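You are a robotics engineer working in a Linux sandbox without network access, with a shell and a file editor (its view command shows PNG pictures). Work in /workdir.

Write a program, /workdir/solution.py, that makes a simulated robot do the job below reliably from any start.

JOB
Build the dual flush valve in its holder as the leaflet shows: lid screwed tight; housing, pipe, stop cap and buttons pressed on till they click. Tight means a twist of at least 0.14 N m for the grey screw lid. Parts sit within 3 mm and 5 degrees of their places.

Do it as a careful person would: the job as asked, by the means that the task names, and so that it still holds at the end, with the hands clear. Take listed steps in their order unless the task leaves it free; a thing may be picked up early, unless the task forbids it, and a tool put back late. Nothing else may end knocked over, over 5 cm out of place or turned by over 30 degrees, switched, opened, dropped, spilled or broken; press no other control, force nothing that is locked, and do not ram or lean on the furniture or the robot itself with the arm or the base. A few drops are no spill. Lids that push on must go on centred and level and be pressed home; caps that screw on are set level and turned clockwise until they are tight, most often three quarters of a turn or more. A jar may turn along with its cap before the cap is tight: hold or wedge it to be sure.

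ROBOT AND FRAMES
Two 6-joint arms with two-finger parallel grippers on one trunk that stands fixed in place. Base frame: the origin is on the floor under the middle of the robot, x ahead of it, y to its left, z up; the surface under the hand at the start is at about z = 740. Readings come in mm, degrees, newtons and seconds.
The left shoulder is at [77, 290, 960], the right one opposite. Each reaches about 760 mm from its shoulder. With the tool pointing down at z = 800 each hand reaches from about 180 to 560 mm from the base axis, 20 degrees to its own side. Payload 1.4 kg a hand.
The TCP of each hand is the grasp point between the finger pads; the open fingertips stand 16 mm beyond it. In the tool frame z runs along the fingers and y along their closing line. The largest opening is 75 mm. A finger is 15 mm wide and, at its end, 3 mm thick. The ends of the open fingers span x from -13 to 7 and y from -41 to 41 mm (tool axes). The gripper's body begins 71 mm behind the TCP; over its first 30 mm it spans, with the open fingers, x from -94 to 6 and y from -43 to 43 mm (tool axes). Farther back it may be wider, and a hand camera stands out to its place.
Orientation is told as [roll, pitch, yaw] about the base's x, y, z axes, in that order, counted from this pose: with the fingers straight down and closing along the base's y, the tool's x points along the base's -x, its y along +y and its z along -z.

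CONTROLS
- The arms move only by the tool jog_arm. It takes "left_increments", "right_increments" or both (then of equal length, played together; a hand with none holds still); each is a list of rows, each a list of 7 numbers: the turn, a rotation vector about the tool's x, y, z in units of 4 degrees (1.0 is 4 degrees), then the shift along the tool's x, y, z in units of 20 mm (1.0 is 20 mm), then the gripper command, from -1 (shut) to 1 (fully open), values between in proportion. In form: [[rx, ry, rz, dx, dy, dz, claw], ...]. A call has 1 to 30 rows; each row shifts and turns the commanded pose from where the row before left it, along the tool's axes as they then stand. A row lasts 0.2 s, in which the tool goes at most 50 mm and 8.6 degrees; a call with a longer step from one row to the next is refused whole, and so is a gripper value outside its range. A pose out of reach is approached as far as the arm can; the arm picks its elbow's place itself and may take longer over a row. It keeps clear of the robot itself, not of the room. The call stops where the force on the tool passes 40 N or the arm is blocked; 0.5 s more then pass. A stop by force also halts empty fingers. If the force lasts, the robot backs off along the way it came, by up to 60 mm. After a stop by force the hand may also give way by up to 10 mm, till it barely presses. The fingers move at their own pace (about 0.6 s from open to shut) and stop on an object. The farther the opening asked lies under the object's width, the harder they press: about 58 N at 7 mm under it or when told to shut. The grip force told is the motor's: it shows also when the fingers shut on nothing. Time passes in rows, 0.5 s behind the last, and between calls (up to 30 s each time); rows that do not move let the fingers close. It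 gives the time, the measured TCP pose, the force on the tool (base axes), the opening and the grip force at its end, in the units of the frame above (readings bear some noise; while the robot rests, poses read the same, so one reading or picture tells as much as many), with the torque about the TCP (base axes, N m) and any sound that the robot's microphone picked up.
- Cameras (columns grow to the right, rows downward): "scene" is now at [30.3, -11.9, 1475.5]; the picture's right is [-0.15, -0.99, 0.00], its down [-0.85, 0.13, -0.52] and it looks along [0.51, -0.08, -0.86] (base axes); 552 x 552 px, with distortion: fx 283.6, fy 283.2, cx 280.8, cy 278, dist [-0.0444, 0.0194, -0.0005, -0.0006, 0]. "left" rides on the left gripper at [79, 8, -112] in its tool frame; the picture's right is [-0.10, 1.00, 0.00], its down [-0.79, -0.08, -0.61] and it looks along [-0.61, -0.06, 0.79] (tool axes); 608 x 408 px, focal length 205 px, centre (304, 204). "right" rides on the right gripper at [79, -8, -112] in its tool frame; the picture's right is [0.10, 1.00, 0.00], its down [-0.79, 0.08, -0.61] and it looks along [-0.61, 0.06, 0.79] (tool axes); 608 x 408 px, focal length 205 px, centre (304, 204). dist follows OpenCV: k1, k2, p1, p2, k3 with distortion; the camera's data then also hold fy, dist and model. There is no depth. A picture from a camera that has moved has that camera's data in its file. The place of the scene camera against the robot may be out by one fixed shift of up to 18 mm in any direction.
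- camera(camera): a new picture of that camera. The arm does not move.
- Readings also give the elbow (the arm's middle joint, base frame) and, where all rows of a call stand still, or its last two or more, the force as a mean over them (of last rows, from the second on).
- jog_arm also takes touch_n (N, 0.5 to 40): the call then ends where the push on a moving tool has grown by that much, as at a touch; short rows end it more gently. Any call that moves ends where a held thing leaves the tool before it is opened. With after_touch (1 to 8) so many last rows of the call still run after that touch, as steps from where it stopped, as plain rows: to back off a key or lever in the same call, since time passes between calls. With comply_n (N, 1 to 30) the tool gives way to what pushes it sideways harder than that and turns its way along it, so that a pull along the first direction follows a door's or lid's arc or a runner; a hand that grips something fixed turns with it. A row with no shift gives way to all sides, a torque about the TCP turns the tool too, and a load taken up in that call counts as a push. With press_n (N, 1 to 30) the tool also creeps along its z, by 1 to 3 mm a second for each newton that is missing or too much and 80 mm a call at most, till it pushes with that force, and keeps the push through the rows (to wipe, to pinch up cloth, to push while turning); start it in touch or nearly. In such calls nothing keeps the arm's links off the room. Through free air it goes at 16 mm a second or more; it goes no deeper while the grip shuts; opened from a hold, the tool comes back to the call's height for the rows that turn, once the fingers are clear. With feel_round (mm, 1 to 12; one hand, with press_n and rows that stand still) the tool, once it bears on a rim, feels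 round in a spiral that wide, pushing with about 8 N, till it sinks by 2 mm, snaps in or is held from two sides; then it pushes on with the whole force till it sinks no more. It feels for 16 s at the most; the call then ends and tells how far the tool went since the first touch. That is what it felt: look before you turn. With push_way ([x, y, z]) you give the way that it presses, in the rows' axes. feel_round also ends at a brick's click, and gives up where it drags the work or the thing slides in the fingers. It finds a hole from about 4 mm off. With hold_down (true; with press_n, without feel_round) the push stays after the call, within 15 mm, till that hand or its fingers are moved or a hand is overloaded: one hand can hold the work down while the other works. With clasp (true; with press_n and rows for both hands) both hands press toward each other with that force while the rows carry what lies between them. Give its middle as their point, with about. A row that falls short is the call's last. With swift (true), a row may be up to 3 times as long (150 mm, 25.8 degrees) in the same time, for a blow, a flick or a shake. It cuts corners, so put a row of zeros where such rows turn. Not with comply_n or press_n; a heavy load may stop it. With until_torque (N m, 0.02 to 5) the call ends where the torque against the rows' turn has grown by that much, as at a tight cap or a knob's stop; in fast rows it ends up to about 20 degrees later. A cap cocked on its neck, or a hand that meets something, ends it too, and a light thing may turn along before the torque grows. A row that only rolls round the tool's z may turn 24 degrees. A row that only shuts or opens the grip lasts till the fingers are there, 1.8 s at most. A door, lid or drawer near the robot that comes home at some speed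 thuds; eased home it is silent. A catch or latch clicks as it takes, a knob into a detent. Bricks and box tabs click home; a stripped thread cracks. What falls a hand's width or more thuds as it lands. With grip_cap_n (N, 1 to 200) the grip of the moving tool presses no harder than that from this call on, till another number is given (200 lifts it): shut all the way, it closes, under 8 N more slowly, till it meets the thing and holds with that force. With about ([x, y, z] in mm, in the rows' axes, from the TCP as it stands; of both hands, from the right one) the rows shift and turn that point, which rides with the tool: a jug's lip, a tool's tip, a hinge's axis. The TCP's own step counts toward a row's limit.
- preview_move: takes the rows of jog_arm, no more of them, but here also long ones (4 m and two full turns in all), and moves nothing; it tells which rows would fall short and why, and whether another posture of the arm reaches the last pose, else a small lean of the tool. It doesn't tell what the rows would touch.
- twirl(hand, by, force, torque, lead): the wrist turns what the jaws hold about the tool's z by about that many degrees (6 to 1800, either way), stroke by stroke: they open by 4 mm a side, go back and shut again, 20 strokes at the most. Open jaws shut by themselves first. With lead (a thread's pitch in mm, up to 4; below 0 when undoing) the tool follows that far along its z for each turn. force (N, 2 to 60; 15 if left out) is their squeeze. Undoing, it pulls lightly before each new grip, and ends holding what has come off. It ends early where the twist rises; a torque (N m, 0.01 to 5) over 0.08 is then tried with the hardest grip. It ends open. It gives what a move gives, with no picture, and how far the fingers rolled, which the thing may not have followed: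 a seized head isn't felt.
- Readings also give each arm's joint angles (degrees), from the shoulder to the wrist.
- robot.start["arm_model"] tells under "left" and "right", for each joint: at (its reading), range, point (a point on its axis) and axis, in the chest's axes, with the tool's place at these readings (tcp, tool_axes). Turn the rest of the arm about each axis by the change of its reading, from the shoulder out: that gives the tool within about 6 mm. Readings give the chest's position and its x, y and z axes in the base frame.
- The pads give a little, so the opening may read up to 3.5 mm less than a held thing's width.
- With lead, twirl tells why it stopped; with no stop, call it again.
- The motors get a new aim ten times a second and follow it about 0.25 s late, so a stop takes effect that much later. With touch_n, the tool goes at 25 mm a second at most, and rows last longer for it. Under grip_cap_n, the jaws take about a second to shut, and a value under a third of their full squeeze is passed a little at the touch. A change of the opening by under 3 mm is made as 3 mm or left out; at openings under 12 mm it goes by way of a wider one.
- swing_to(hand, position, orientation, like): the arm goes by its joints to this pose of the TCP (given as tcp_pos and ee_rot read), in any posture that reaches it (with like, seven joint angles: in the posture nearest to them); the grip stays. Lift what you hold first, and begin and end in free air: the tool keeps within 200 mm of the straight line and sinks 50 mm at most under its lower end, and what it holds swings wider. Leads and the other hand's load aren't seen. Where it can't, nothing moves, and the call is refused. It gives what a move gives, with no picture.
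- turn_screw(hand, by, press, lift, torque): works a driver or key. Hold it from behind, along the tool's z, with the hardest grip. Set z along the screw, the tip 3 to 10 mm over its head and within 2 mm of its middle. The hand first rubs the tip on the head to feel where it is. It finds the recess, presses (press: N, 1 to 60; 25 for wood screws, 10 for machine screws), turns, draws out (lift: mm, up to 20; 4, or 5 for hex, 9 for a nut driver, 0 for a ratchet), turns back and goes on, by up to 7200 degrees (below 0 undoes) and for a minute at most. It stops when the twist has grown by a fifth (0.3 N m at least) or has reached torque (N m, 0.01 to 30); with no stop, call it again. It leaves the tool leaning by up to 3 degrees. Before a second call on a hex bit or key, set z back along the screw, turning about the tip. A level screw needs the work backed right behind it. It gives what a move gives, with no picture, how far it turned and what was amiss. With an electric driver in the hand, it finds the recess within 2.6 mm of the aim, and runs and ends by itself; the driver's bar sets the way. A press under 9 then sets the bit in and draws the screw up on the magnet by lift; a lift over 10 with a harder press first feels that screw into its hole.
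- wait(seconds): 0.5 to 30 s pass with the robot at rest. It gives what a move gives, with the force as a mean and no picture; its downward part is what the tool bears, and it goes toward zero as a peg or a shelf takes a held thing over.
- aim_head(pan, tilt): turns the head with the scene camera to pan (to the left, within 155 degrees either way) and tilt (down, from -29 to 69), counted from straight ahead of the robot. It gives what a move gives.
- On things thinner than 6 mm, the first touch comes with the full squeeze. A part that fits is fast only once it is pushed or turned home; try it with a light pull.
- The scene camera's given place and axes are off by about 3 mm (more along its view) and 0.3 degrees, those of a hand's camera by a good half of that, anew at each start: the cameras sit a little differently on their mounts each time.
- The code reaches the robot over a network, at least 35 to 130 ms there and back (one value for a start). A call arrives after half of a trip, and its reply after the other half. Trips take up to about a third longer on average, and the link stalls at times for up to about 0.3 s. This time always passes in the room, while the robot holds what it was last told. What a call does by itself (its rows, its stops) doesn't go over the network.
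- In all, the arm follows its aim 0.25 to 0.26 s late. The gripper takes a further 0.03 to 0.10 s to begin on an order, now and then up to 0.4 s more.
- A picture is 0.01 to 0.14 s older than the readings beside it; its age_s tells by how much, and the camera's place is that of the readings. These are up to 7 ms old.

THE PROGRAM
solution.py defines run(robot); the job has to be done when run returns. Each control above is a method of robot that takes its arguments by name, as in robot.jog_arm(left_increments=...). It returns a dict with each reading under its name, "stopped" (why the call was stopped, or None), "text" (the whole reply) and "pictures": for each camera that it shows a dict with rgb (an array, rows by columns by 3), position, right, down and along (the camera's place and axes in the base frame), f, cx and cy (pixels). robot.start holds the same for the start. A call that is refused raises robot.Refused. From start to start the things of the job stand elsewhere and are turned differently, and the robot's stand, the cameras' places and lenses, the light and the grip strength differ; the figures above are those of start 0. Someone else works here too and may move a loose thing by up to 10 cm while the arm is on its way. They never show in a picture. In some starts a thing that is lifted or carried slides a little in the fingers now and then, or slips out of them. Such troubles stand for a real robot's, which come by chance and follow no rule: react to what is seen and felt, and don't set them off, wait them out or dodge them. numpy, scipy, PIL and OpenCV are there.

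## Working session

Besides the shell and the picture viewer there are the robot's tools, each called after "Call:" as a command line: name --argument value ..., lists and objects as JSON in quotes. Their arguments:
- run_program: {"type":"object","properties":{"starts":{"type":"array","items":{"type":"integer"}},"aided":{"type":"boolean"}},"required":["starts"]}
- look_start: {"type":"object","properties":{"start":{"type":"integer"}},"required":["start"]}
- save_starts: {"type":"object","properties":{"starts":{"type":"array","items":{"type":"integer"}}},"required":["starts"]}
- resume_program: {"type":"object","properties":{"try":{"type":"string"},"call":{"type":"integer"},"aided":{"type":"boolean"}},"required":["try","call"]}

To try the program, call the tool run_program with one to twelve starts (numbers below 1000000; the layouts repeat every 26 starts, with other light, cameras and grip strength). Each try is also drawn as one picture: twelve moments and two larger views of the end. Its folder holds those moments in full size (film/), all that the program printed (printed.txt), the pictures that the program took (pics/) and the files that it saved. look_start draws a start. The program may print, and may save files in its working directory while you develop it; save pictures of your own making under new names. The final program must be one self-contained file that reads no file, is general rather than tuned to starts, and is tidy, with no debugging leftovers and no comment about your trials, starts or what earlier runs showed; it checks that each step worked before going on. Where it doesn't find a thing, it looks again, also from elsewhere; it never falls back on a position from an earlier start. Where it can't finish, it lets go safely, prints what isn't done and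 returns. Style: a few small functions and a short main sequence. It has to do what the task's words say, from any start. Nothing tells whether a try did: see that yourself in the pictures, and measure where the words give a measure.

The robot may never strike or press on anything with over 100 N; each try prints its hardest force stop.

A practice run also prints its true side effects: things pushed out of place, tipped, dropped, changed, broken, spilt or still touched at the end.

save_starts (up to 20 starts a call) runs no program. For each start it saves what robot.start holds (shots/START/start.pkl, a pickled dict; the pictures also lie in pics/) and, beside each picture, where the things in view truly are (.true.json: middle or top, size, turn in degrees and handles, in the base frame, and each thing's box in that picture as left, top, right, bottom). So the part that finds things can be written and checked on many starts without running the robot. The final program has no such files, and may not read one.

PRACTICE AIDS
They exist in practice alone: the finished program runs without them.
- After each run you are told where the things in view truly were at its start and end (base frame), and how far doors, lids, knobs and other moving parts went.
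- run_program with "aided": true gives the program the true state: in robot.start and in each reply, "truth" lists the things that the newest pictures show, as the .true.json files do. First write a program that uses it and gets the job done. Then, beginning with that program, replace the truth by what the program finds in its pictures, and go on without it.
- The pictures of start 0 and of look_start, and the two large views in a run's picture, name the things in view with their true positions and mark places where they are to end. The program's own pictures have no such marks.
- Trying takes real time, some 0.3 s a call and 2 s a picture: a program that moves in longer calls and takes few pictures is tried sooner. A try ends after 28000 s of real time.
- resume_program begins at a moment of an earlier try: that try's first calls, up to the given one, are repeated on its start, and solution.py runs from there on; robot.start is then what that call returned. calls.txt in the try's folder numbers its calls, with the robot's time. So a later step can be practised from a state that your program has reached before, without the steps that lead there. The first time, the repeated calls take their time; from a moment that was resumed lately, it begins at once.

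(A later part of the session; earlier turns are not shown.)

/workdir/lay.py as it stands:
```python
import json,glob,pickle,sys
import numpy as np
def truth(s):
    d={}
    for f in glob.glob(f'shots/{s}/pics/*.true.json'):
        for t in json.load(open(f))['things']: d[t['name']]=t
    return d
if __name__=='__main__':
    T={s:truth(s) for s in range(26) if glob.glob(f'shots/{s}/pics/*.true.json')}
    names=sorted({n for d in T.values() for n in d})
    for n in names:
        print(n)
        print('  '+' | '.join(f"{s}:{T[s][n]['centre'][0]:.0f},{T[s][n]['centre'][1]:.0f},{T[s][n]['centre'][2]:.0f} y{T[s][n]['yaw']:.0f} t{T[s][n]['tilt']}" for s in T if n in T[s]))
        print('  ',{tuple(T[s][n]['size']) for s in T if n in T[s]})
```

Call:
run_program --starts '[9]'

```text
start 9: the program ran to its end; ended at 35 s after 36 calls; force stops 0; side effects: none; picture: runs/005_start9/film.png
truly, at the start (base frame, mm): valve seat middle [470.0, 61.0, 798.0], turned 96.0 degrees; red seal washer middle [475.0, -246.0, 758.0], turned -103.0 degrees; grey lift tube middle [558.0, -291.0, 788.0], turned 32.0 degrees; blue float middle [319.0, -143.0, 755.0], turned 156.0 degrees; steel ring weight middle [372.0, 59.0, 744.0], turned 80.0 degrees; green float middle [346.0, -294.0, 754.0], turned 113.0 degrees; white valve housing middle [349.0, 182.0, 768.0], turned -138.0 degrees; black overflow pipe middle [449.0, -356.0, 808.0], turned -103.0 degrees; yellow stop cap middle [300.0, -405.0, 747.0], turned -31.0 degrees; grey screw lid middle [554.0, -147.0, 751.0], turned 87.0 degrees; large flush button middle [558.0, 71.0, 748.0], turned -77.0 degrees; small flush button middle [463.0, 318.0, 748.0], turned 57.0 degrees; peg board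 middle [462.0, -303.0, 757.0], turned -103.0 degrees; valve leaflet middle [728.0, -52.0, 873.0], turned -84.0 degrees
truly, at the end (base frame, mm): valve seat middle [470.0, 61.0, 798.0], turned 96.0 degrees; red seal washer middle [475.0, -246.0, 758.0], turned -103.0 degrees; grey lift tube middle [558.0, -291.0, 788.0], turned 32.0 degrees; blue float middle [319.0, -143.0, 755.0], turned 156.0 degrees; steel ring weight middle [372.0, 59.0, 744.0], turned 80.0 degrees; green float middle [346.0, -294.0, 754.0], turned 113.0 degrees; white valve housing middle [349.0, 182.0, 768.0], turned -138.0 degrees; black overflow pipe middle [449.0, -356.0, 808.0], turned -103.0 degrees; yellow stop cap middle [300.0, -405.0, 747.0], turned -31.0 degrees; grey screw lid middle [554.0, -147.0, 751.0], turned 87.0 degrees; large flush button middle [558.0, 71.0, 748.0], turned -77.0 degrees; small flush button middle [463.0, 318.0, 748.0], turned 57.0 degrees; peg board middle [462.0, -303.0, 757.0], turned -103.0 degrees; valve leaflet middle [728.0, -52.0, 873.0], turned -84.0 degrees
right 215 -160 160 [ 731. -206. 1003.] [ 599. -242.  986.]
right 215 -80 160 [ 722. -127. 1003.] [ 591. -163.  986.]
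right 215 0 180 [ 695.  -51. 1010.] [564. -87. 993.]
right 130 0 165 [676. -51. 931.] [544. -87. 923.]
right 130 -80 165 [ 684. -130.  931.] [ 552. -167.  923.]
right 130 -160 165 [ 693. -210.  931.] [ 561. -246.  923.]
right 75 -160 180 [ 673. -212.  892.] [ 543. -247.  915.]
right 75 -80 180 [ 665. -132.  892.] [ 534. -168.  915.]
right 75 0 180 [656. -52. 892.] [526. -88. 915.]
left 215 160 160 [ 697.  102. 1003.] [566. 139. 986.]
left 215 80 185 [ 683.   28. 1012.] [551.  64. 995.]
left 130 80 165 [668.  19. 931.] [535.  55. 923.]
left 130 160 165 [659.  98. 931.] [527. 135. 923.]
left 75 160 180 [639.  95. 892.] [509. 131. 915.]
left 75 80 185 [644.  16. 895.] [514.  52. 918.]
move left [ 250  420 1000] err [-2.7 -0.4 -0.7] [ 0.9 -0.   0.7] margin 8
move right [ 500 -200 1020] err [-1.5  4.5 -6.6] [0.4 1.6 0.4] margin 55
move right [ 731. -206. 1003.] err [ 1.  -5.5 21.1] [-0.1 -2.8 -1.4] margin 22
move right [ 722. -127. 1003.] err [-2.7  2.6  1.5] [-0.3  0.   2.5] margin 14
move right [ 695.  -51. 1010.] err [ 0.6  4.6 -0.6] [0.5 0.  0.5] margin 7
move right [676. -51. 931.] err [ -1.5  -7.9 -27.5] [-1.7  3.2 -1. ] margin 38
move right [ 684. -130.  931.] err [ 2.4 -7.7  6.3] [ 0.6 -0.7 -2.4] margin 49
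move right [ 693. -210.  931.] err [ 0.6  0.1 -6.3] [ 0.1  0.5 -0.2] margin 53
move right [ 673. -212.  892.] err [ 2.3  3.6 28.6] [ 1.  -3.7  1.1] margin 42
move right [ 665. -132.  892.] err [-3.2  5.6 -3.4] [-0.2  0.8  1.5] margin 37
move right [656. -52. 892.] err [0.8 4.7 1.9] [ 0.3 -0.   0.7] margin 21
move right [ 500 -200 1020] err [ 4.   5.7 -3.6] [-0.5 -0.  -0.3] margin 55
move right [ 250 -420 1000] err [-7.7 -0.8  6.1] [-0.7 -0.4 -2. ] margin 8
move left [ 500  200 1020] err [-7.6 -2.1 -0.2] [-1.1  1.4 -0.9] margin 55
move left [ 697.  102. 1003.] err [ 9.6  6.4 10.8] [ 0.1 -1.6  1.6] margin 31
move left [ 683.   28. 1012.] err [-2.4 -6.9  8.3] [-0.3 -1.1 -2.1] margin 9
move left [668.  19. 931.] err [ -4.    6.  -34.8] [1.7 3.8 0.2] margin 34
move left [659.  98. 931.] err [1.9 0.4 7.9] [-0.5 -1.   2. ] margin 56
move left [639.  95. 892.] err [ 1.1  2.1 19.9] [-0.6 -2.5 -0.5] margin 44
move left [644.  16. 895.] err [-0.2 -9.7  6.7] [-0.9 -0.6 -1.9] margin 11
move left [ 500  200 1020] err [ 3.2 -3.7 -3.5] [0.5 0.8 0.7] margin 55
```

```bash
cd /workdir; ls runs/005_start9/pics | head -50; python3 - <<'E'
import pickle,cv2,numpy as np
L=pickle.load(open('runs/005_start9/log.pkl','rb'))
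P=[list(r['pictures'].values())[0] for t,r in L if t=='pic']
ims=[cv2.rotate(p['rgb'][:260,:,::-1],cv2.ROTATE_180) for p in P]
cv2.imwrite('v/a.png',np.vstack([np.hstack(ims[i*3:i*3+3]) for i in range(5)]))
E
```

```text
000_left.json
000_left.png
000_right.json
000_right.png
000_scene.json
000_scene.png
005_right.json
005_right.png
007_right.json
007_right.png
009_right.json
009_right.png
011_right.json
011_right.png
014_right.json
014_right.png
016_right.json
016_right.png
018_right.json
018_right.png
020_right.json
020_right.png
022_right.json
022_right.png
029_left.json
029_left.png
031_left.json
031_left.png
033_left.json
033_left.png
036_left.json
036_left.png
038_left.json
038_left.png
040_left.json
040_left.png
```

View /workdir/v/a.png

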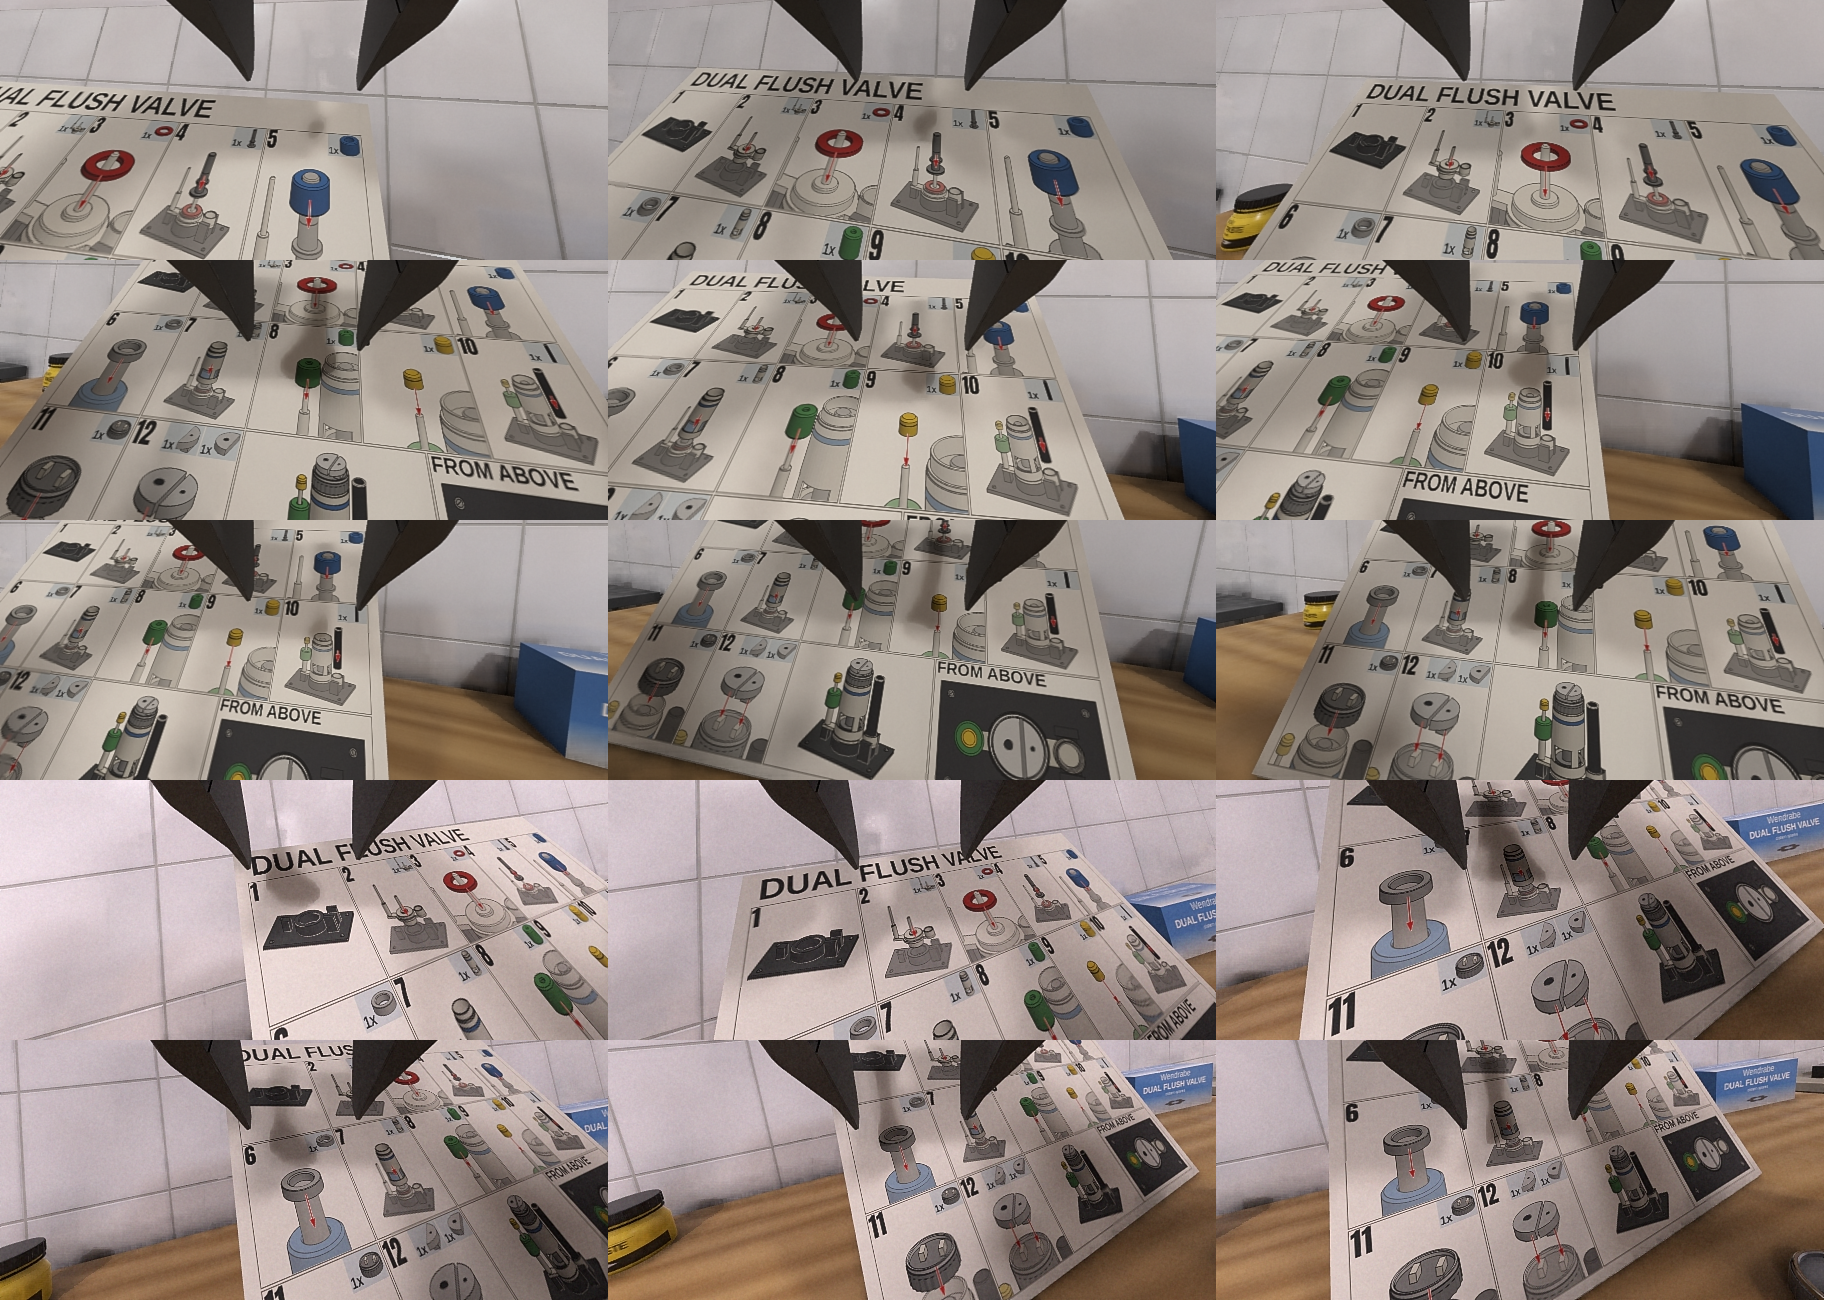

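```bash
cd /workdir; cat > dev/leaf.py <<'E'
import pickle,cv2,numpy as np
L=pickle.load(open('runs/005_start9/log.pkl','rb'))
P=[list(r['pictures'].values())[0] for t,r in L if t=='pic']
a=np.radians(6);Z=np.array([[np.cos(a),-np.sin(a),0],[np.sin(a),np.cos(a),0],[0,0,1]])
bot=np.array([728,-52,740.])+Z@[-96,0,0]; t=np.radians(27)
up=Z@[np.sin(t),0,np.cos(t)]; side=Z@[0,1,0]
S=4;W,H=460*S,340*S
Hs=[]
for p in P:
    K=np.array([[p['f'],0,p['cx']],[0,p['f'],p['cy']],[0,0,1]]);R=np.array([p['right'],p['down'],p['along']])
    o=bot+side*230+up*320
    Hs.append(K@R@np.c_[-side/S,-up/S,o-p['position']])
warp=lambda im,h,f=cv2.INTER_CUBIC: cv2.warpPerspective(im,h,(W,H),flags=f|cv2.WARP_INVERSE_MAP)
mask=np.ones((408,608),np.float32); cv2.fillPoly(mask,[np.array([[255,165],[235,170],[140,270],[100,408],[500,408],[460,270],[372,170],[350,170],[345,260],[260,260]])],0)
sift=cv2.SIFT_create()
def feats(i):
    g=cv2.cvtColor(warp(P[i]['rgb'],Hs[i]),cv2.COLOR_RGB2GRAY); m=(warp(mask,Hs[i],cv2.INTER_NEAREST)>0).astype(np.uint8)
    return sift.detectAndCompute(cv2.resize(g,None,fx=.5,fy=.5,interpolation=cv2.INTER_AREA),m[::2,::2].copy())
order=[4,3,5,7,8,6,1,2,0,14,13,12,11,10,9]
K,D=feats(4); K=np.float32([k.pt for k in K])*2
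for i in order[1:]:
    k,d=feats(i); k=np.float32([x.pt for x in k])*2
    m=[a for a,b,c in cv2.BFMatcher().knnMatch(d,D,k=3) if np.linalg.norm(k[a.queryIdx]-K[a.trainIdx])<120]
    h,inl=cv2.findHomography(K[[x.trainIdx for x in m]],k[[x.queryIdx for x in m]],cv2.RANSAC,3)
    Hs[i]=Hs[i]@h; print(i,inl.sum())
    K=np.vstack([K,cv2.perspectiveTransform(k[None],np.linalg.inv(h))[0]]); D=np.vstack([D,d])
acc=np.zeros((H,W,3));ws=np.zeros((H,W))+1e-30
yy,xx=np.mgrid[:H,:W]
for i in order:
    h=Hs[i]; w=h[2,0]*xx+h[2,1]*yy+h[2,2]; res=np.abs(np.linalg.det(h)/w**3)
    wt=warp(cv2.erode(mask,np.ones((5,5)),borderValue=0),h,cv2.INTER_NEAREST)*(res/0.1)**6
    im=warp(P[i]['rgb'],h).astype(float); im*=220/np.percentile(im[wt>wt.max()*.01],85,axis=0)
    acc+=im*wt[...,None]; ws+=wt
out=(acc/ws[...,None]).clip(0,255).astype(np.uint8)
out=cv2.addWeighted(out,1.8,cv2.GaussianBlur(out,(0,0),3),-.8,0)
cv2.imwrite('v/leaflet.png',out[...,::-1])
E
python3 dev/leaf.py
```

```text
3 304
5 540
7 567
8 877
6 1015
1 353
2 447
0 390
14 10
13 98
12 57
11 206
10 6
9 4
```

View /workdir/v/leaflet.png

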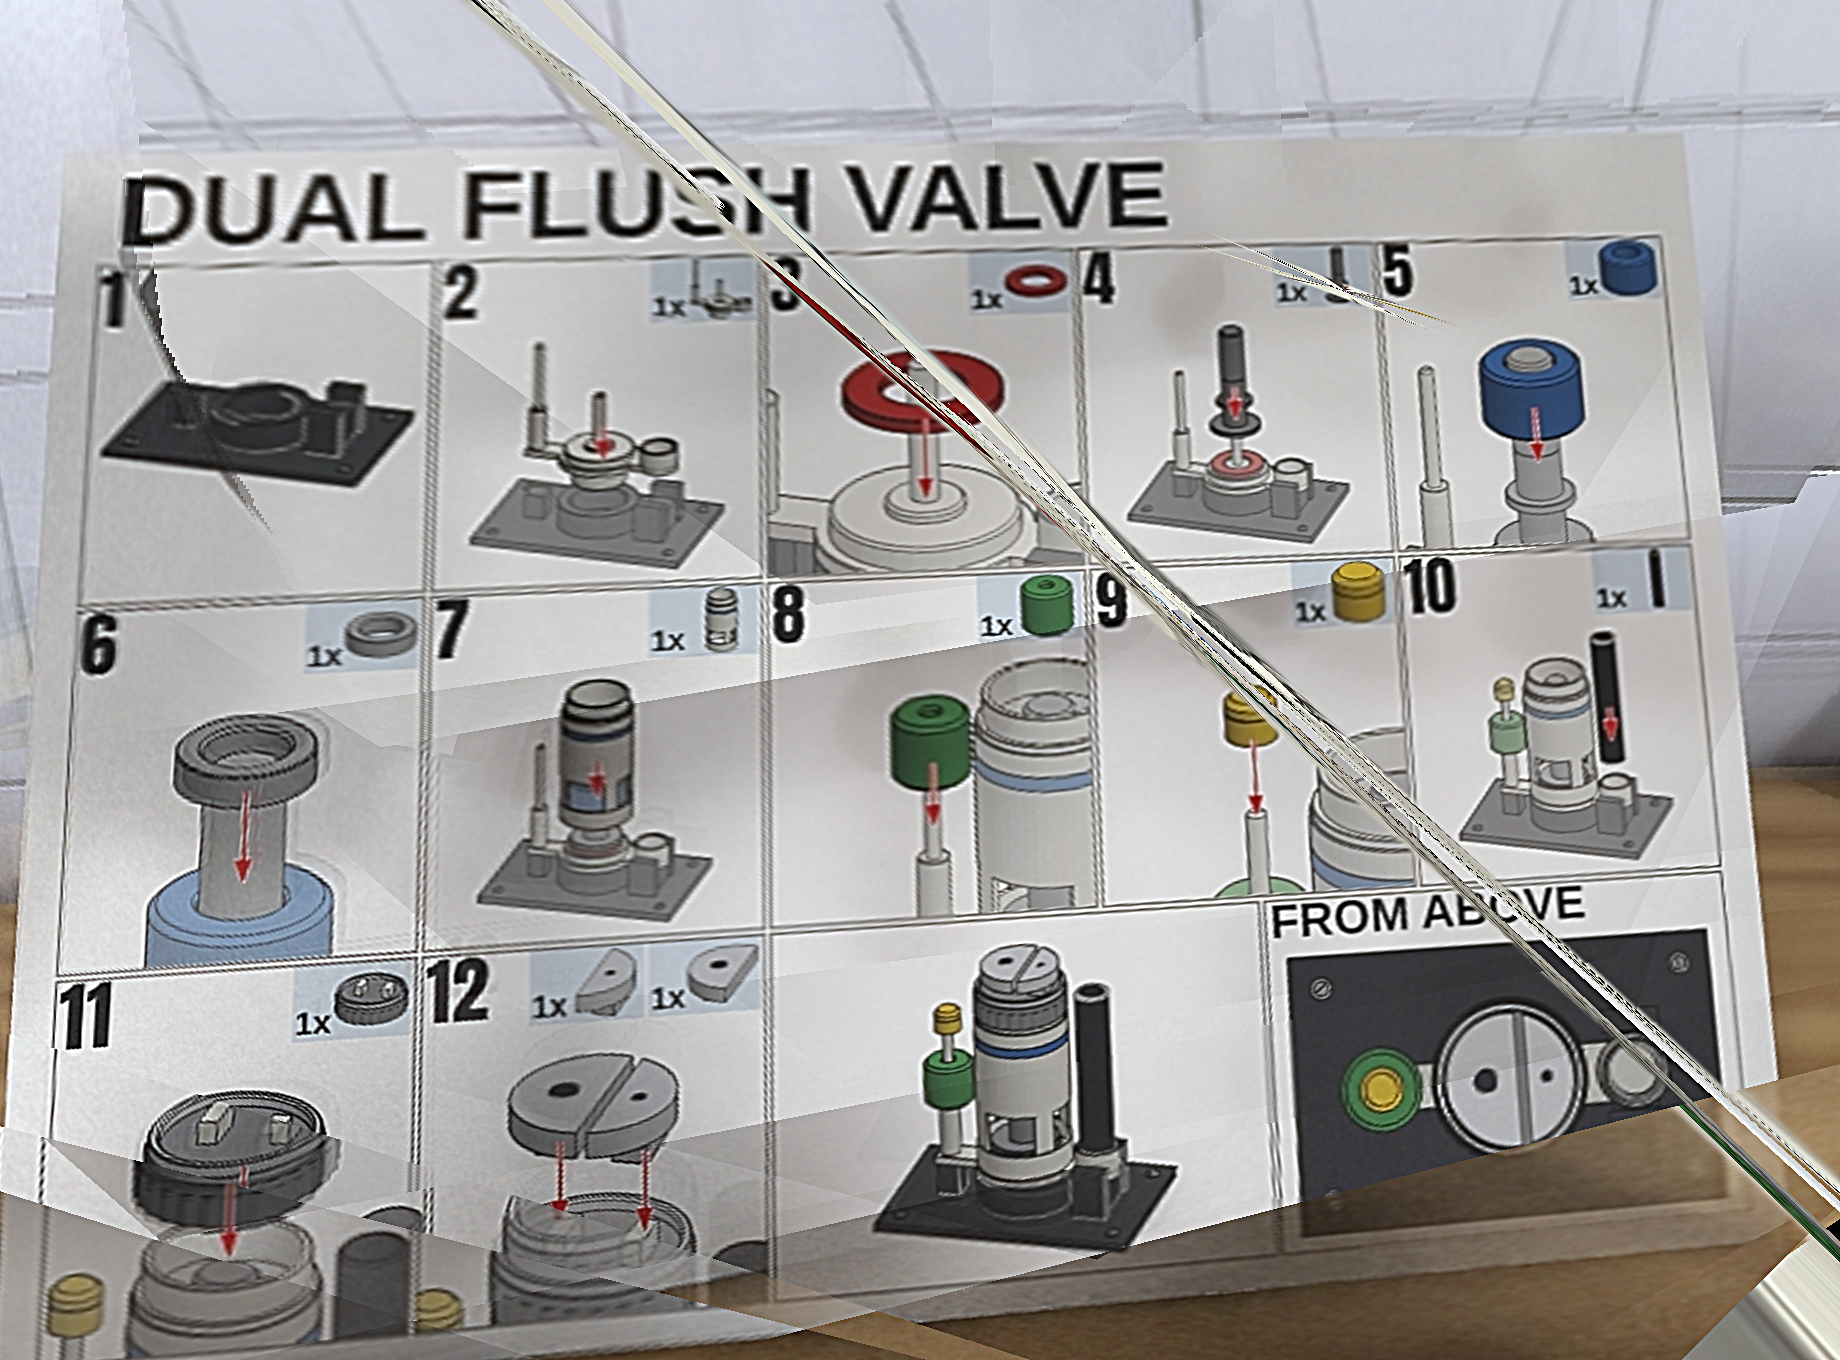

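```bash
cd /workdir; cat > dev/base.py <<'E'
import numpy as np, pickle, time
from scipy.spatial.transform import Rotation as Rot
R0=np.diag([-1.,1,-1])
def rot(rpy): return Rot.from_euler('xyz',rpy,degrees=True).as_matrix()@R0
def rpy(R): return Rot.from_matrix(R@R0).as_euler('xyz',degrees=True)
def rv(v): return Rot.from_rotvec(np.radians(v)).as_matrix()
def Rz(a): return rv([0,0,a])
def Ry(a): return rv([0,a,0])
def Rx(a): return rv([a,0,0])
SIDE={'left':1,'right':-1}
def ik(hand,p,R):
    w=np.asarray(p)-R@[44,0,166.3]-[60,300*SIDE[hand],960]
    a=np.degrees(np.arctan2(w[1],w[0]))
    pitch,lean,roll=Rot.from_matrix(Rz(-a)@R@R0).as_euler('YXZ',degrees=True)
    r=np.hypot(w[0],w[1])-20+74*np.sin(np.radians(pitch)); z=w[2]+74*np.cos(np.radians(pitch))
    d=np.hypot(r,z); L1,L2=264,252.24
    if d>L1+L2-0.01 or d<30: return None
    e=np.degrees(np.arccos((d*d-L1*L1-L2*L2)/(2*L1*L2)))
    q2=np.degrees(np.arctan2(r,z)-np.arccos((d*d+L1*L1-L2*L2)/(2*L1*d)))
    q4=e+13.76
    s=SIDE[hand]
    return np.array([-s*a,q2,q4,pitch+180-q2-q4,90+s*lean,s*roll])
def fk(hand,q):
    s=SIDE[hand]; A=Rz(-s*q[0]); pitch=q[1]+q[2]+q[3]-180
    R=A@Ry(pitch)@Rx(s*(q[4]-90))@Rz(s*q[5])@R0
    w=[20,0,0]+Ry(q[1])@[0,0,264]+Ry(q[1]+q[2]-90)@[245,0,60]+Ry(pitch)@[0,0,-74]
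    return [60,300*s,960]+A@w+R@[44,0,166.3],R
LO=np.array([-148,-88,15,-88,2,-118]);HI=np.array([173,118,175,88,178,118])
def margin(hand,p,R):
    q=ik(hand,p,R)
    return -99 if q is None else float(min((q-LO).min(),(HI-q).min()))
class X:
    def __init__(s,robot):
        s.r=robot; s.last=robot.start; s.log=[('start',robot.start)]; s.claw={'left':1,'right':1}
        s.cmd={h:s.pose(h) for h in SIDE}
    def pose(s,h): return np.array(s.last[h+'_tcp_pos']),rot(s.last[h+'_ee_rot'])
    def q(s,h): return np.delete(s.last[h+'_joint angles'],2)
    def note(s,tag,r): s.log.append((tag,{**r,'cmd':dict(s.cmd)}))
    def jog(s,h,rows,**kw):
        s.last=s.r.jog_arm(**{h+'_increments':[[float(x) for x in r] for r in rows]},**kw); s.note('jog',s.last)
        if s.last['stopped']: print('STOP',s.last['stopped'])
        return s.last
    def play(s,h,poses,**kw):
        for i in range(0,len(poses),30):
            rows=[]
            for p,R in poses[i:i+30]:
                p0,Ra=s.cmd[h]
                rows.append([*(Rot.from_matrix(Ra.T@R).as_rotvec(degrees=True)/4),*(Ra.T@(p-p0)/20),s.claw[h]]); s.cmd[h]=(np.array(p,float),R)
            s.jog(h,rows,**kw)
    def move(s,h,p,R,step=35,astep=7,rest=1,**kw):
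        p0,Ra=s.cmd[h]
        w=Rot.from_matrix(Ra.T@R).as_rotvec(degrees=True); d=np.asarray(p)-p0
        n=int(max(1,np.ceil(np.linalg.norm(d)/step),np.ceil(np.linalg.norm(w)/astep)))
        P=[(p0+d*i/n,Ra@rv(w*i/n)) for i in range(1,n+1)]
        m=min(margin(h,*a) for a in P)
        if m<0.5: print('path margin',m)
        s.play(h,P+P[-1:]*rest,**kw)
    def jmove(s,h,p,R,rest=1):
        a=ik(h,*s.cmd[h]); b=ik(h,p,R)
        for n in range(1,200):
            P=[fk(h,a+(b-a)*i/n) for i in range(n+1)]
            if all(np.linalg.norm(u[0]-v[0])<40 and Rot.from_matrix(u[1].T@v[1]).magnitude()<0.135 for u,v in zip(P,P[1:])): break
        s.play(h,P[1:]+P[-1:]*rest)
    def pic(s,c,tag='pic'):
        r=s.r.camera(camera=c); s.note(tag,{**s.last,**r}); return r
    def save(s): pickle.dump(s.log,open('log.pkl','wb'))
E
cat > dev/e3.py <<'E'
def views(T):
    out=[]
    for name,t in T.items():
        if name in('valve leaflet',): continue
        c=np.array(t['centre'],float); h='left' if c[1]>0 else 'right'
        az=np.degrees(np.arctan2(c[1]-300*SIDE[h],c[0]-60))
        for pit,yaw,off in ((0,0,0),(0,70,-12),(0,-70,-12),(-35,0,22),(-30,50,22),(-30,-50,22)):
            R=rot([0,pit,az+yaw])
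            for dist in range(70,300,10):
                cam=c-R@(Ry(-off*0-(0 if pit==0 and yaw==0 else 14))@[0,0,dist])
                tcp=cam-R@[79,8*SIDE[h],-112]
                pts=[tcp+R@[a,b,z] for a,b,z in ((0,41,16),(0,-41,16),(0,0,16),(79,0,-100),(95,0,-112),(-94,43,-71),(-94,-43,-71),(0,43,-71),(0,-43,-71),(0,41,-30),(0,-41,-30))]
                ok=all(p[2]>765 for p in pts)
                for n2,u in T.items():
                    rr=np.hypot(*u['size'][:2])/2+25 if n2!='valve leaflet' else 0
                    if n2=='white valve housing': rr=85
                    ok&=all(np.hypot(*(p[:2]-u['centre'][:2]))>rr or p[2]>u['foot_top_z'][1]+22 for p in pts)
                ok&=all(p[0]<600 or p[2]>800 and p[0]<640 for p in pts)
                if ok and margin(h,tcp,R)>3: out.append((name,h,tcp,R,dist)); break
    return out
def run(robot):
    x=X(robot); T={t['name']:t for t in robot.start['truth']}
    T['holder']={'centre':[445,-68,755],'size':[140,90,30],'foot_top_z':[740,775]}
    V=views(T)
    for h in ('right','left'):
        o='left' if h=='right' else 'right'
        x.jmove(o,[250,450*SIDE[o],1000],rot([0,0,20*SIDE[o]]))
        for name,hh,p,R,d in V:
            if hh!=h: continue
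            hi=np.array([p[0],p[1],max(p[2],910)])
            while margin(h,hi,R)<2: hi[:2]+=([60,300*SIDE[h]]-hi[:2])*.02
            x.jmove(h,hi,R,0); x.move(h,p,R,rest=2); x.pic(h,name); x.move(h,hi,R,rest=0)
    x.jmove('left',[250,450,1000],rot([0,0,20]))
    x.jmove('right',[450,-70,860],rot([0,0,30]),3)
    q0=ik('right',*x.cmd['right'])
    for a in list(np.arange(0,2.01,.25))+list(np.arange(1.75,-2.01,-.25))+list(np.arange(-1.75,0.01,.25)):
        x.play('right',[fk('right',q0+a*np.array([1,1,-1,1,1,1]))]); x.pic('right','ramp')
    x.save()
E
cat dev/base.py dev/e3.py > solution.py; python3 -c "
from solution import *
from lay import truth
T=truth(0);T['holder']={'centre':[445,-68,755],'size':[140,90,30],'foot_top_z':[740,775]}
import collections
d=collections.defaultdict(list)
for v in views(T): d[v[0]].append(v[4])
print(d)
q=ik('left',[400,100,900],rot([10,-20,30]));print(fk('left',q)[0],rpy(fk('left',q)[1]))
"
```

```text
defaultdict(<class 'list'>, {'valve seat': [220, 220, 220, 220], 'red seal washer': [180, 180, 160, 160, 160], 'grey lift tube': [200, 200, 200], 'blue float': [180, 180, 190, 160, 160, 160], 'steel ring weight': [150, 160, 160, 140, 140, 140], 'green float': [180, 170, 180, 150, 160, 160], 'white valve housing': [240, 190, 190, 170, 180, 180], 'black overflow pipe': [220, 120, 220, 220, 70], 'yellow stop cap': [190, 190, 190, 160, 170, 170], 'grey screw lid': [180, 180, 180, 170, 170, 170], 'large flush button': [180, 190, 190, 140, 170, 170], 'small flush button': [190, 200, 180], 'peg board': [180, 270, 230, 290, 190], 'holder': [180, 180, 160, 160, 160]})
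[400.00040098  99.99972738 900.00342239] [ 10. -20.  30.]
```

Call:
run_program --starts '[0]' --aided true

```text
start 0: the program ran to its end; ended at 477 s after 358 calls; force stops 0; side effects: none; picture: runs/006_start0/film.png
truly, at the start (base frame, mm): valve seat middle [490.0, 115.0, 798.0], turned -4.0 degrees; red seal washer middle [459.0, -197.0, 758.0], turned -84.0 degrees; grey lift tube middle [555.0, -251.0, 788.0], turned 42.0 degrees; blue float middle [376.0, -215.0, 755.0], turned 30.0 degrees; steel ring weight middle [309.0, -414.0, 744.0], turned -40.0 degrees; green float middle [310.0, -197.0, 754.0], turned 138.0 degrees; white valve housing middle [398.0, 234.0, 768.0], turned 95.0 degrees; black overflow pipe middle [470.0, -309.0, 808.0], turned -84.0 degrees; yellow stop cap middle [320.0, -279.0, 747.0], turned -55.0 degrees; grey screw lid middle [333.0, -87.0, 751.0], turned 86.0 degrees; large flush button middle [359.0, 47.0, 748.0], turned -158.0 degrees; small flush button middle [581.0, 237.0, 748.0], turned -117.0 degrees; peg board middle [465.0, -254.0, 757.0], turned -84.0 degrees
truly, at the end (base frame, mm): valve seat middle [490.0, 115.0, 798.0], turned -4.0 degrees; red seal washer middle [459.0, -197.0, 758.0], turned -84.0 degrees; grey lift tube middle [555.0, -251.0, 788.0], turned 42.0 degrees; blue float middle [376.0, -215.0, 755.0], turned 30.0 degrees; steel ring weight middle [309.0, -414.0, 744.0], turned -40.0 degrees; green float middle [310.0, -197.0, 754.0], turned 138.0 degrees; white valve housing middle [398.0, 234.0, 768.0], turned 95.0 degrees; black overflow pipe middle [470.0, -309.0, 808.0], turned -84.0 degrees; yellow stop cap middle [320.0, -279.0, 747.0], turned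 -55.0 degrees; grey screw lid middle [333.0, -87.0, 751.0], turned 86.0 degrees; large flush button middle [359.0, 47.0, 748.0], turned -158.0 degrees; small flush button middle [581.0, 237.0, 748.0], turned -117.0 degrees; peg board middle [465.0, -254.0, 757.0], turned -84.0 degrees; valve leaflet middle [762.0, -131.0, 873.0], turned -88.0 degrees
```

```bash
cd /workdir; cat runs/006_start0/printed.txt | head; cat > dev/crops.py <<'E'
import pickle,cv2,numpy as np,sys
L=pickle.load(open('runs/006_start0/log.pkl','rb'))
def virt(p,c,size,n=300):
    """view of a virtual upright camera aimed at c"""
    d=np.array(c,float)-p['position']; D=np.linalg.norm(d); z=d/D
    x=np.cross(z,[0,0,1]); x/=np.linalg.norm(x); y=np.cross(z,x)
    f=n*D/size
    K=np.array([[p['f'],0,p['cx']],[0,p['f'],p['cy']],[0,0,1]]);R=np.array([p['right'],p['down'],p['along']])
    H=K@R@np.c_[x,y,z]@np.linalg.inv([[f,0,n/2],[0,f,n/2],[0,0,1]])
    return cv2.warpPerspective(p['rgb'][...,::-1],H,(n,n),flags=cv2.INTER_CUBIC|cv2.WARP_INVERSE_MAP)
def sheet(names,out,n=300,g=1):
    rows=[]
    for name in names:
        ims=[]
        for t,r in L:
            if t!=name: continue
            p=list(r['pictures'].values())[0]
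            tt=[u for u in r['truth'] if u['name']==name]
            c=[445,-68,755]; size=190
            if tt and 'box' in tt[0]:
                b=tt[0]['box']; u=(b[0]+b[2])/2;v=(b[1]+b[3])/2
                d=p['along']+p['right']*(u-304)/p['f']+p['down']*(v-204)/p['f']; d/=np.linalg.norm(d)
                c=p['position']+d*np.linalg.norm(tt[0]['centre']-p['position']); size=max(tt[0]['size'])*1.35+8
            elif tt: continue
            ims.append((255*(virt(p,c,size,n)/255.)**g).astype(np.uint8))
        rows.append(np.hstack((ims+[np.zeros((n,n,3),np.uint8)]*6)[:6]))
    cv2.imwrite(out,np.vstack(rows))
if __name__=='__main__':
    sheet(['holder','valve seat','white valve housing','grey lift tube'],'v/a.png',g=.7)
    sheet(['grey screw lid','large flush button','small flush button','peg board'],'v/b.png',g=.8)
    sheet(['red seal washer','blue float','steel ring weight','green float','yellow stop cap','black overflow pipe'],'v/c.png',220,g=.8)
E
python3 dev/crops.py; python3 - <<'E'
import sys; sys.path.insert(0,'/workdir')
from dev.base import *
L=pickle.load(open('/workdir/runs/006_start0/log.pkl','rb'))
np.set_printoptions(suppress=True,precision=2,linewidth=200)
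R=[r for t,r in L if t=='ramp']; q0=ik('right',*R[0]['cmd']['right']); print(q0)
for r in R: print(r['time'],(ik('right',*r['cmd']['right'])-q0)[0].round(2),np.delete(r['right_joint angles'],2)-q0,r['right_wrist_force'])
E
```

```text
[30.48 58.27 45.16 76.57 90.    0.48]
445.5 0.0 [ 0.22 -0.07 -0.86  0.23 -0.5  -0.48] [-10.3, -5.5, -1.4]
446.5 0.25 [ 0.22 -0.07 -1.06  0.43 -0.5  -0.28] [-11.3, -5.7, -0.8]
447.4 0.5 [ 0.42  0.33 -1.86  1.03 -0.3  -0.08] [-8.0, -4.8, -1.1]
448.4 0.75 [ 0.52  0.43 -1.96  1.13  0.    0.12] [-7.0, -5.8, -1.0]
449.4 1.0 [ 0.62  0.43 -2.06  1.23  0.2   0.32] [-1.6, -2.2, 1.0]
450.4 1.25 [ 0.62  0.43 -1.26  1.03  0.6   0.72] [-3.4, -2.9, 1.6]
451.4 1.5 [ 0.92  1.23 -2.46  1.73  0.9   1.12] [-9.4, -8.0, -1.1]
452.4 1.75 [ 1.12  1.33 -2.66  2.13  1.    1.32] [-1.2, -2.2, 0.0]
453.3 2.0 [ 1.32  1.43 -2.76  2.33  1.2   1.42] [-5.9, -4.9, -0.2]
454.3 1.75 [ 1.32  1.53 -3.06  2.53  1.2   1.42] [-11.5, -7.1, -1.3]
455.3 1.5 [ 1.22  1.63 -3.26  2.53  1.2   1.42] [0.3, -0.3, 2.6]
456.2 1.25 [ 1.12  1.53 -3.16  2.53  1.2   1.32] [-4.5, -1.6, -0.3]
457.2 1.0 [ 1.02  1.73 -2.36  1.73  1.2   1.32] [5.9, 2.9, 1.6]
458.2 0.75 [ 1.02  1.73 -2.16  1.33  1.1   1.32] [6.5, 4.3, 0.7]
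459.2 0.5 [ 0.72  1.73 -2.16  1.33  1.    1.22] [5.4, 4.9, -0.5]
460.2 0.25 [ 0.42  1.63 -1.86  1.23  0.9   1.02] [7.2, 5.0, 0.1]
461.1 0.0 [ 0.02  1.63 -1.76  1.03  0.5   0.42] [8.5, 5.9, 0.9]
462.1 -0.25 [-0.08  1.63 -1.66  0.83  0.3   0.32] [7.8, 5.8, 0.2]
463.1 -0.5 [-0.38  1.63 -0.66  0.33  0.1   0.22] [10.4, 6.9, 0.2]
464.0 -0.75 [-0.38  1.53 -0.56  0.23  0.    0.12] [-2.7, 0.1, -3.4]
465.0 -1.0 [-0.78  1.43 -0.76  0.13 -0.4  -0.08] [11.8, 7.3, 0.4]
465.9 -1.25 [-1.08  0.83  0.04 -0.57 -0.7  -0.68] [11.4, 6.6, -0.4]
466.9 -1.5 [-1.18  0.83  0.14 -0.57 -0.8  -0.78] [6.5, 3.2, -0.7]
467.9 -1.75 [-1.58  0.53  0.44 -0.77 -1.1  -0.98] [9.0, 5.2, -0.5]
468.8 -2.0 [-1.68  0.43  0.64 -0.77 -1.2  -1.18] [0.0, 0.4, -2.7]
469.8 -1.75 [-1.68  0.43  0.54 -0.87 -1.2  -1.18] [11.3, 7.4, -0.3]
470.8 -1.5 [-1.68  0.33  1.04 -1.27 -1.2  -1.18] [11.0, 7.2, 0.9]
471.8 -1.25 [-1.48  0.23  1.14 -1.17 -1.2  -1.08] [1.3, 1.1, -2.1]
472.7 -1.0 [-1.38  0.23  0.74 -0.77 -1.1  -1.08] [-3.0, -1.9, -1.8]
473.7 -0.75 [-1.38  0.23  0.64 -0.57 -1.1  -1.08] [0.0, -1.3, -2.3]
474.7 -0.5 [-0.98  0.23  0.54 -0.57 -1.   -0.98] [-0.7, -1.8, -1.7]
475.6 -0.25 [-0.98  0.33  0.54 -0.57 -1.   -0.88] [4.0, 1.1, 0.2]
476.6 0.0 [-0.68  0.23 -0.56  0.13 -0.8  -0.68] [-3.7, -3.8, -1.3]
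```

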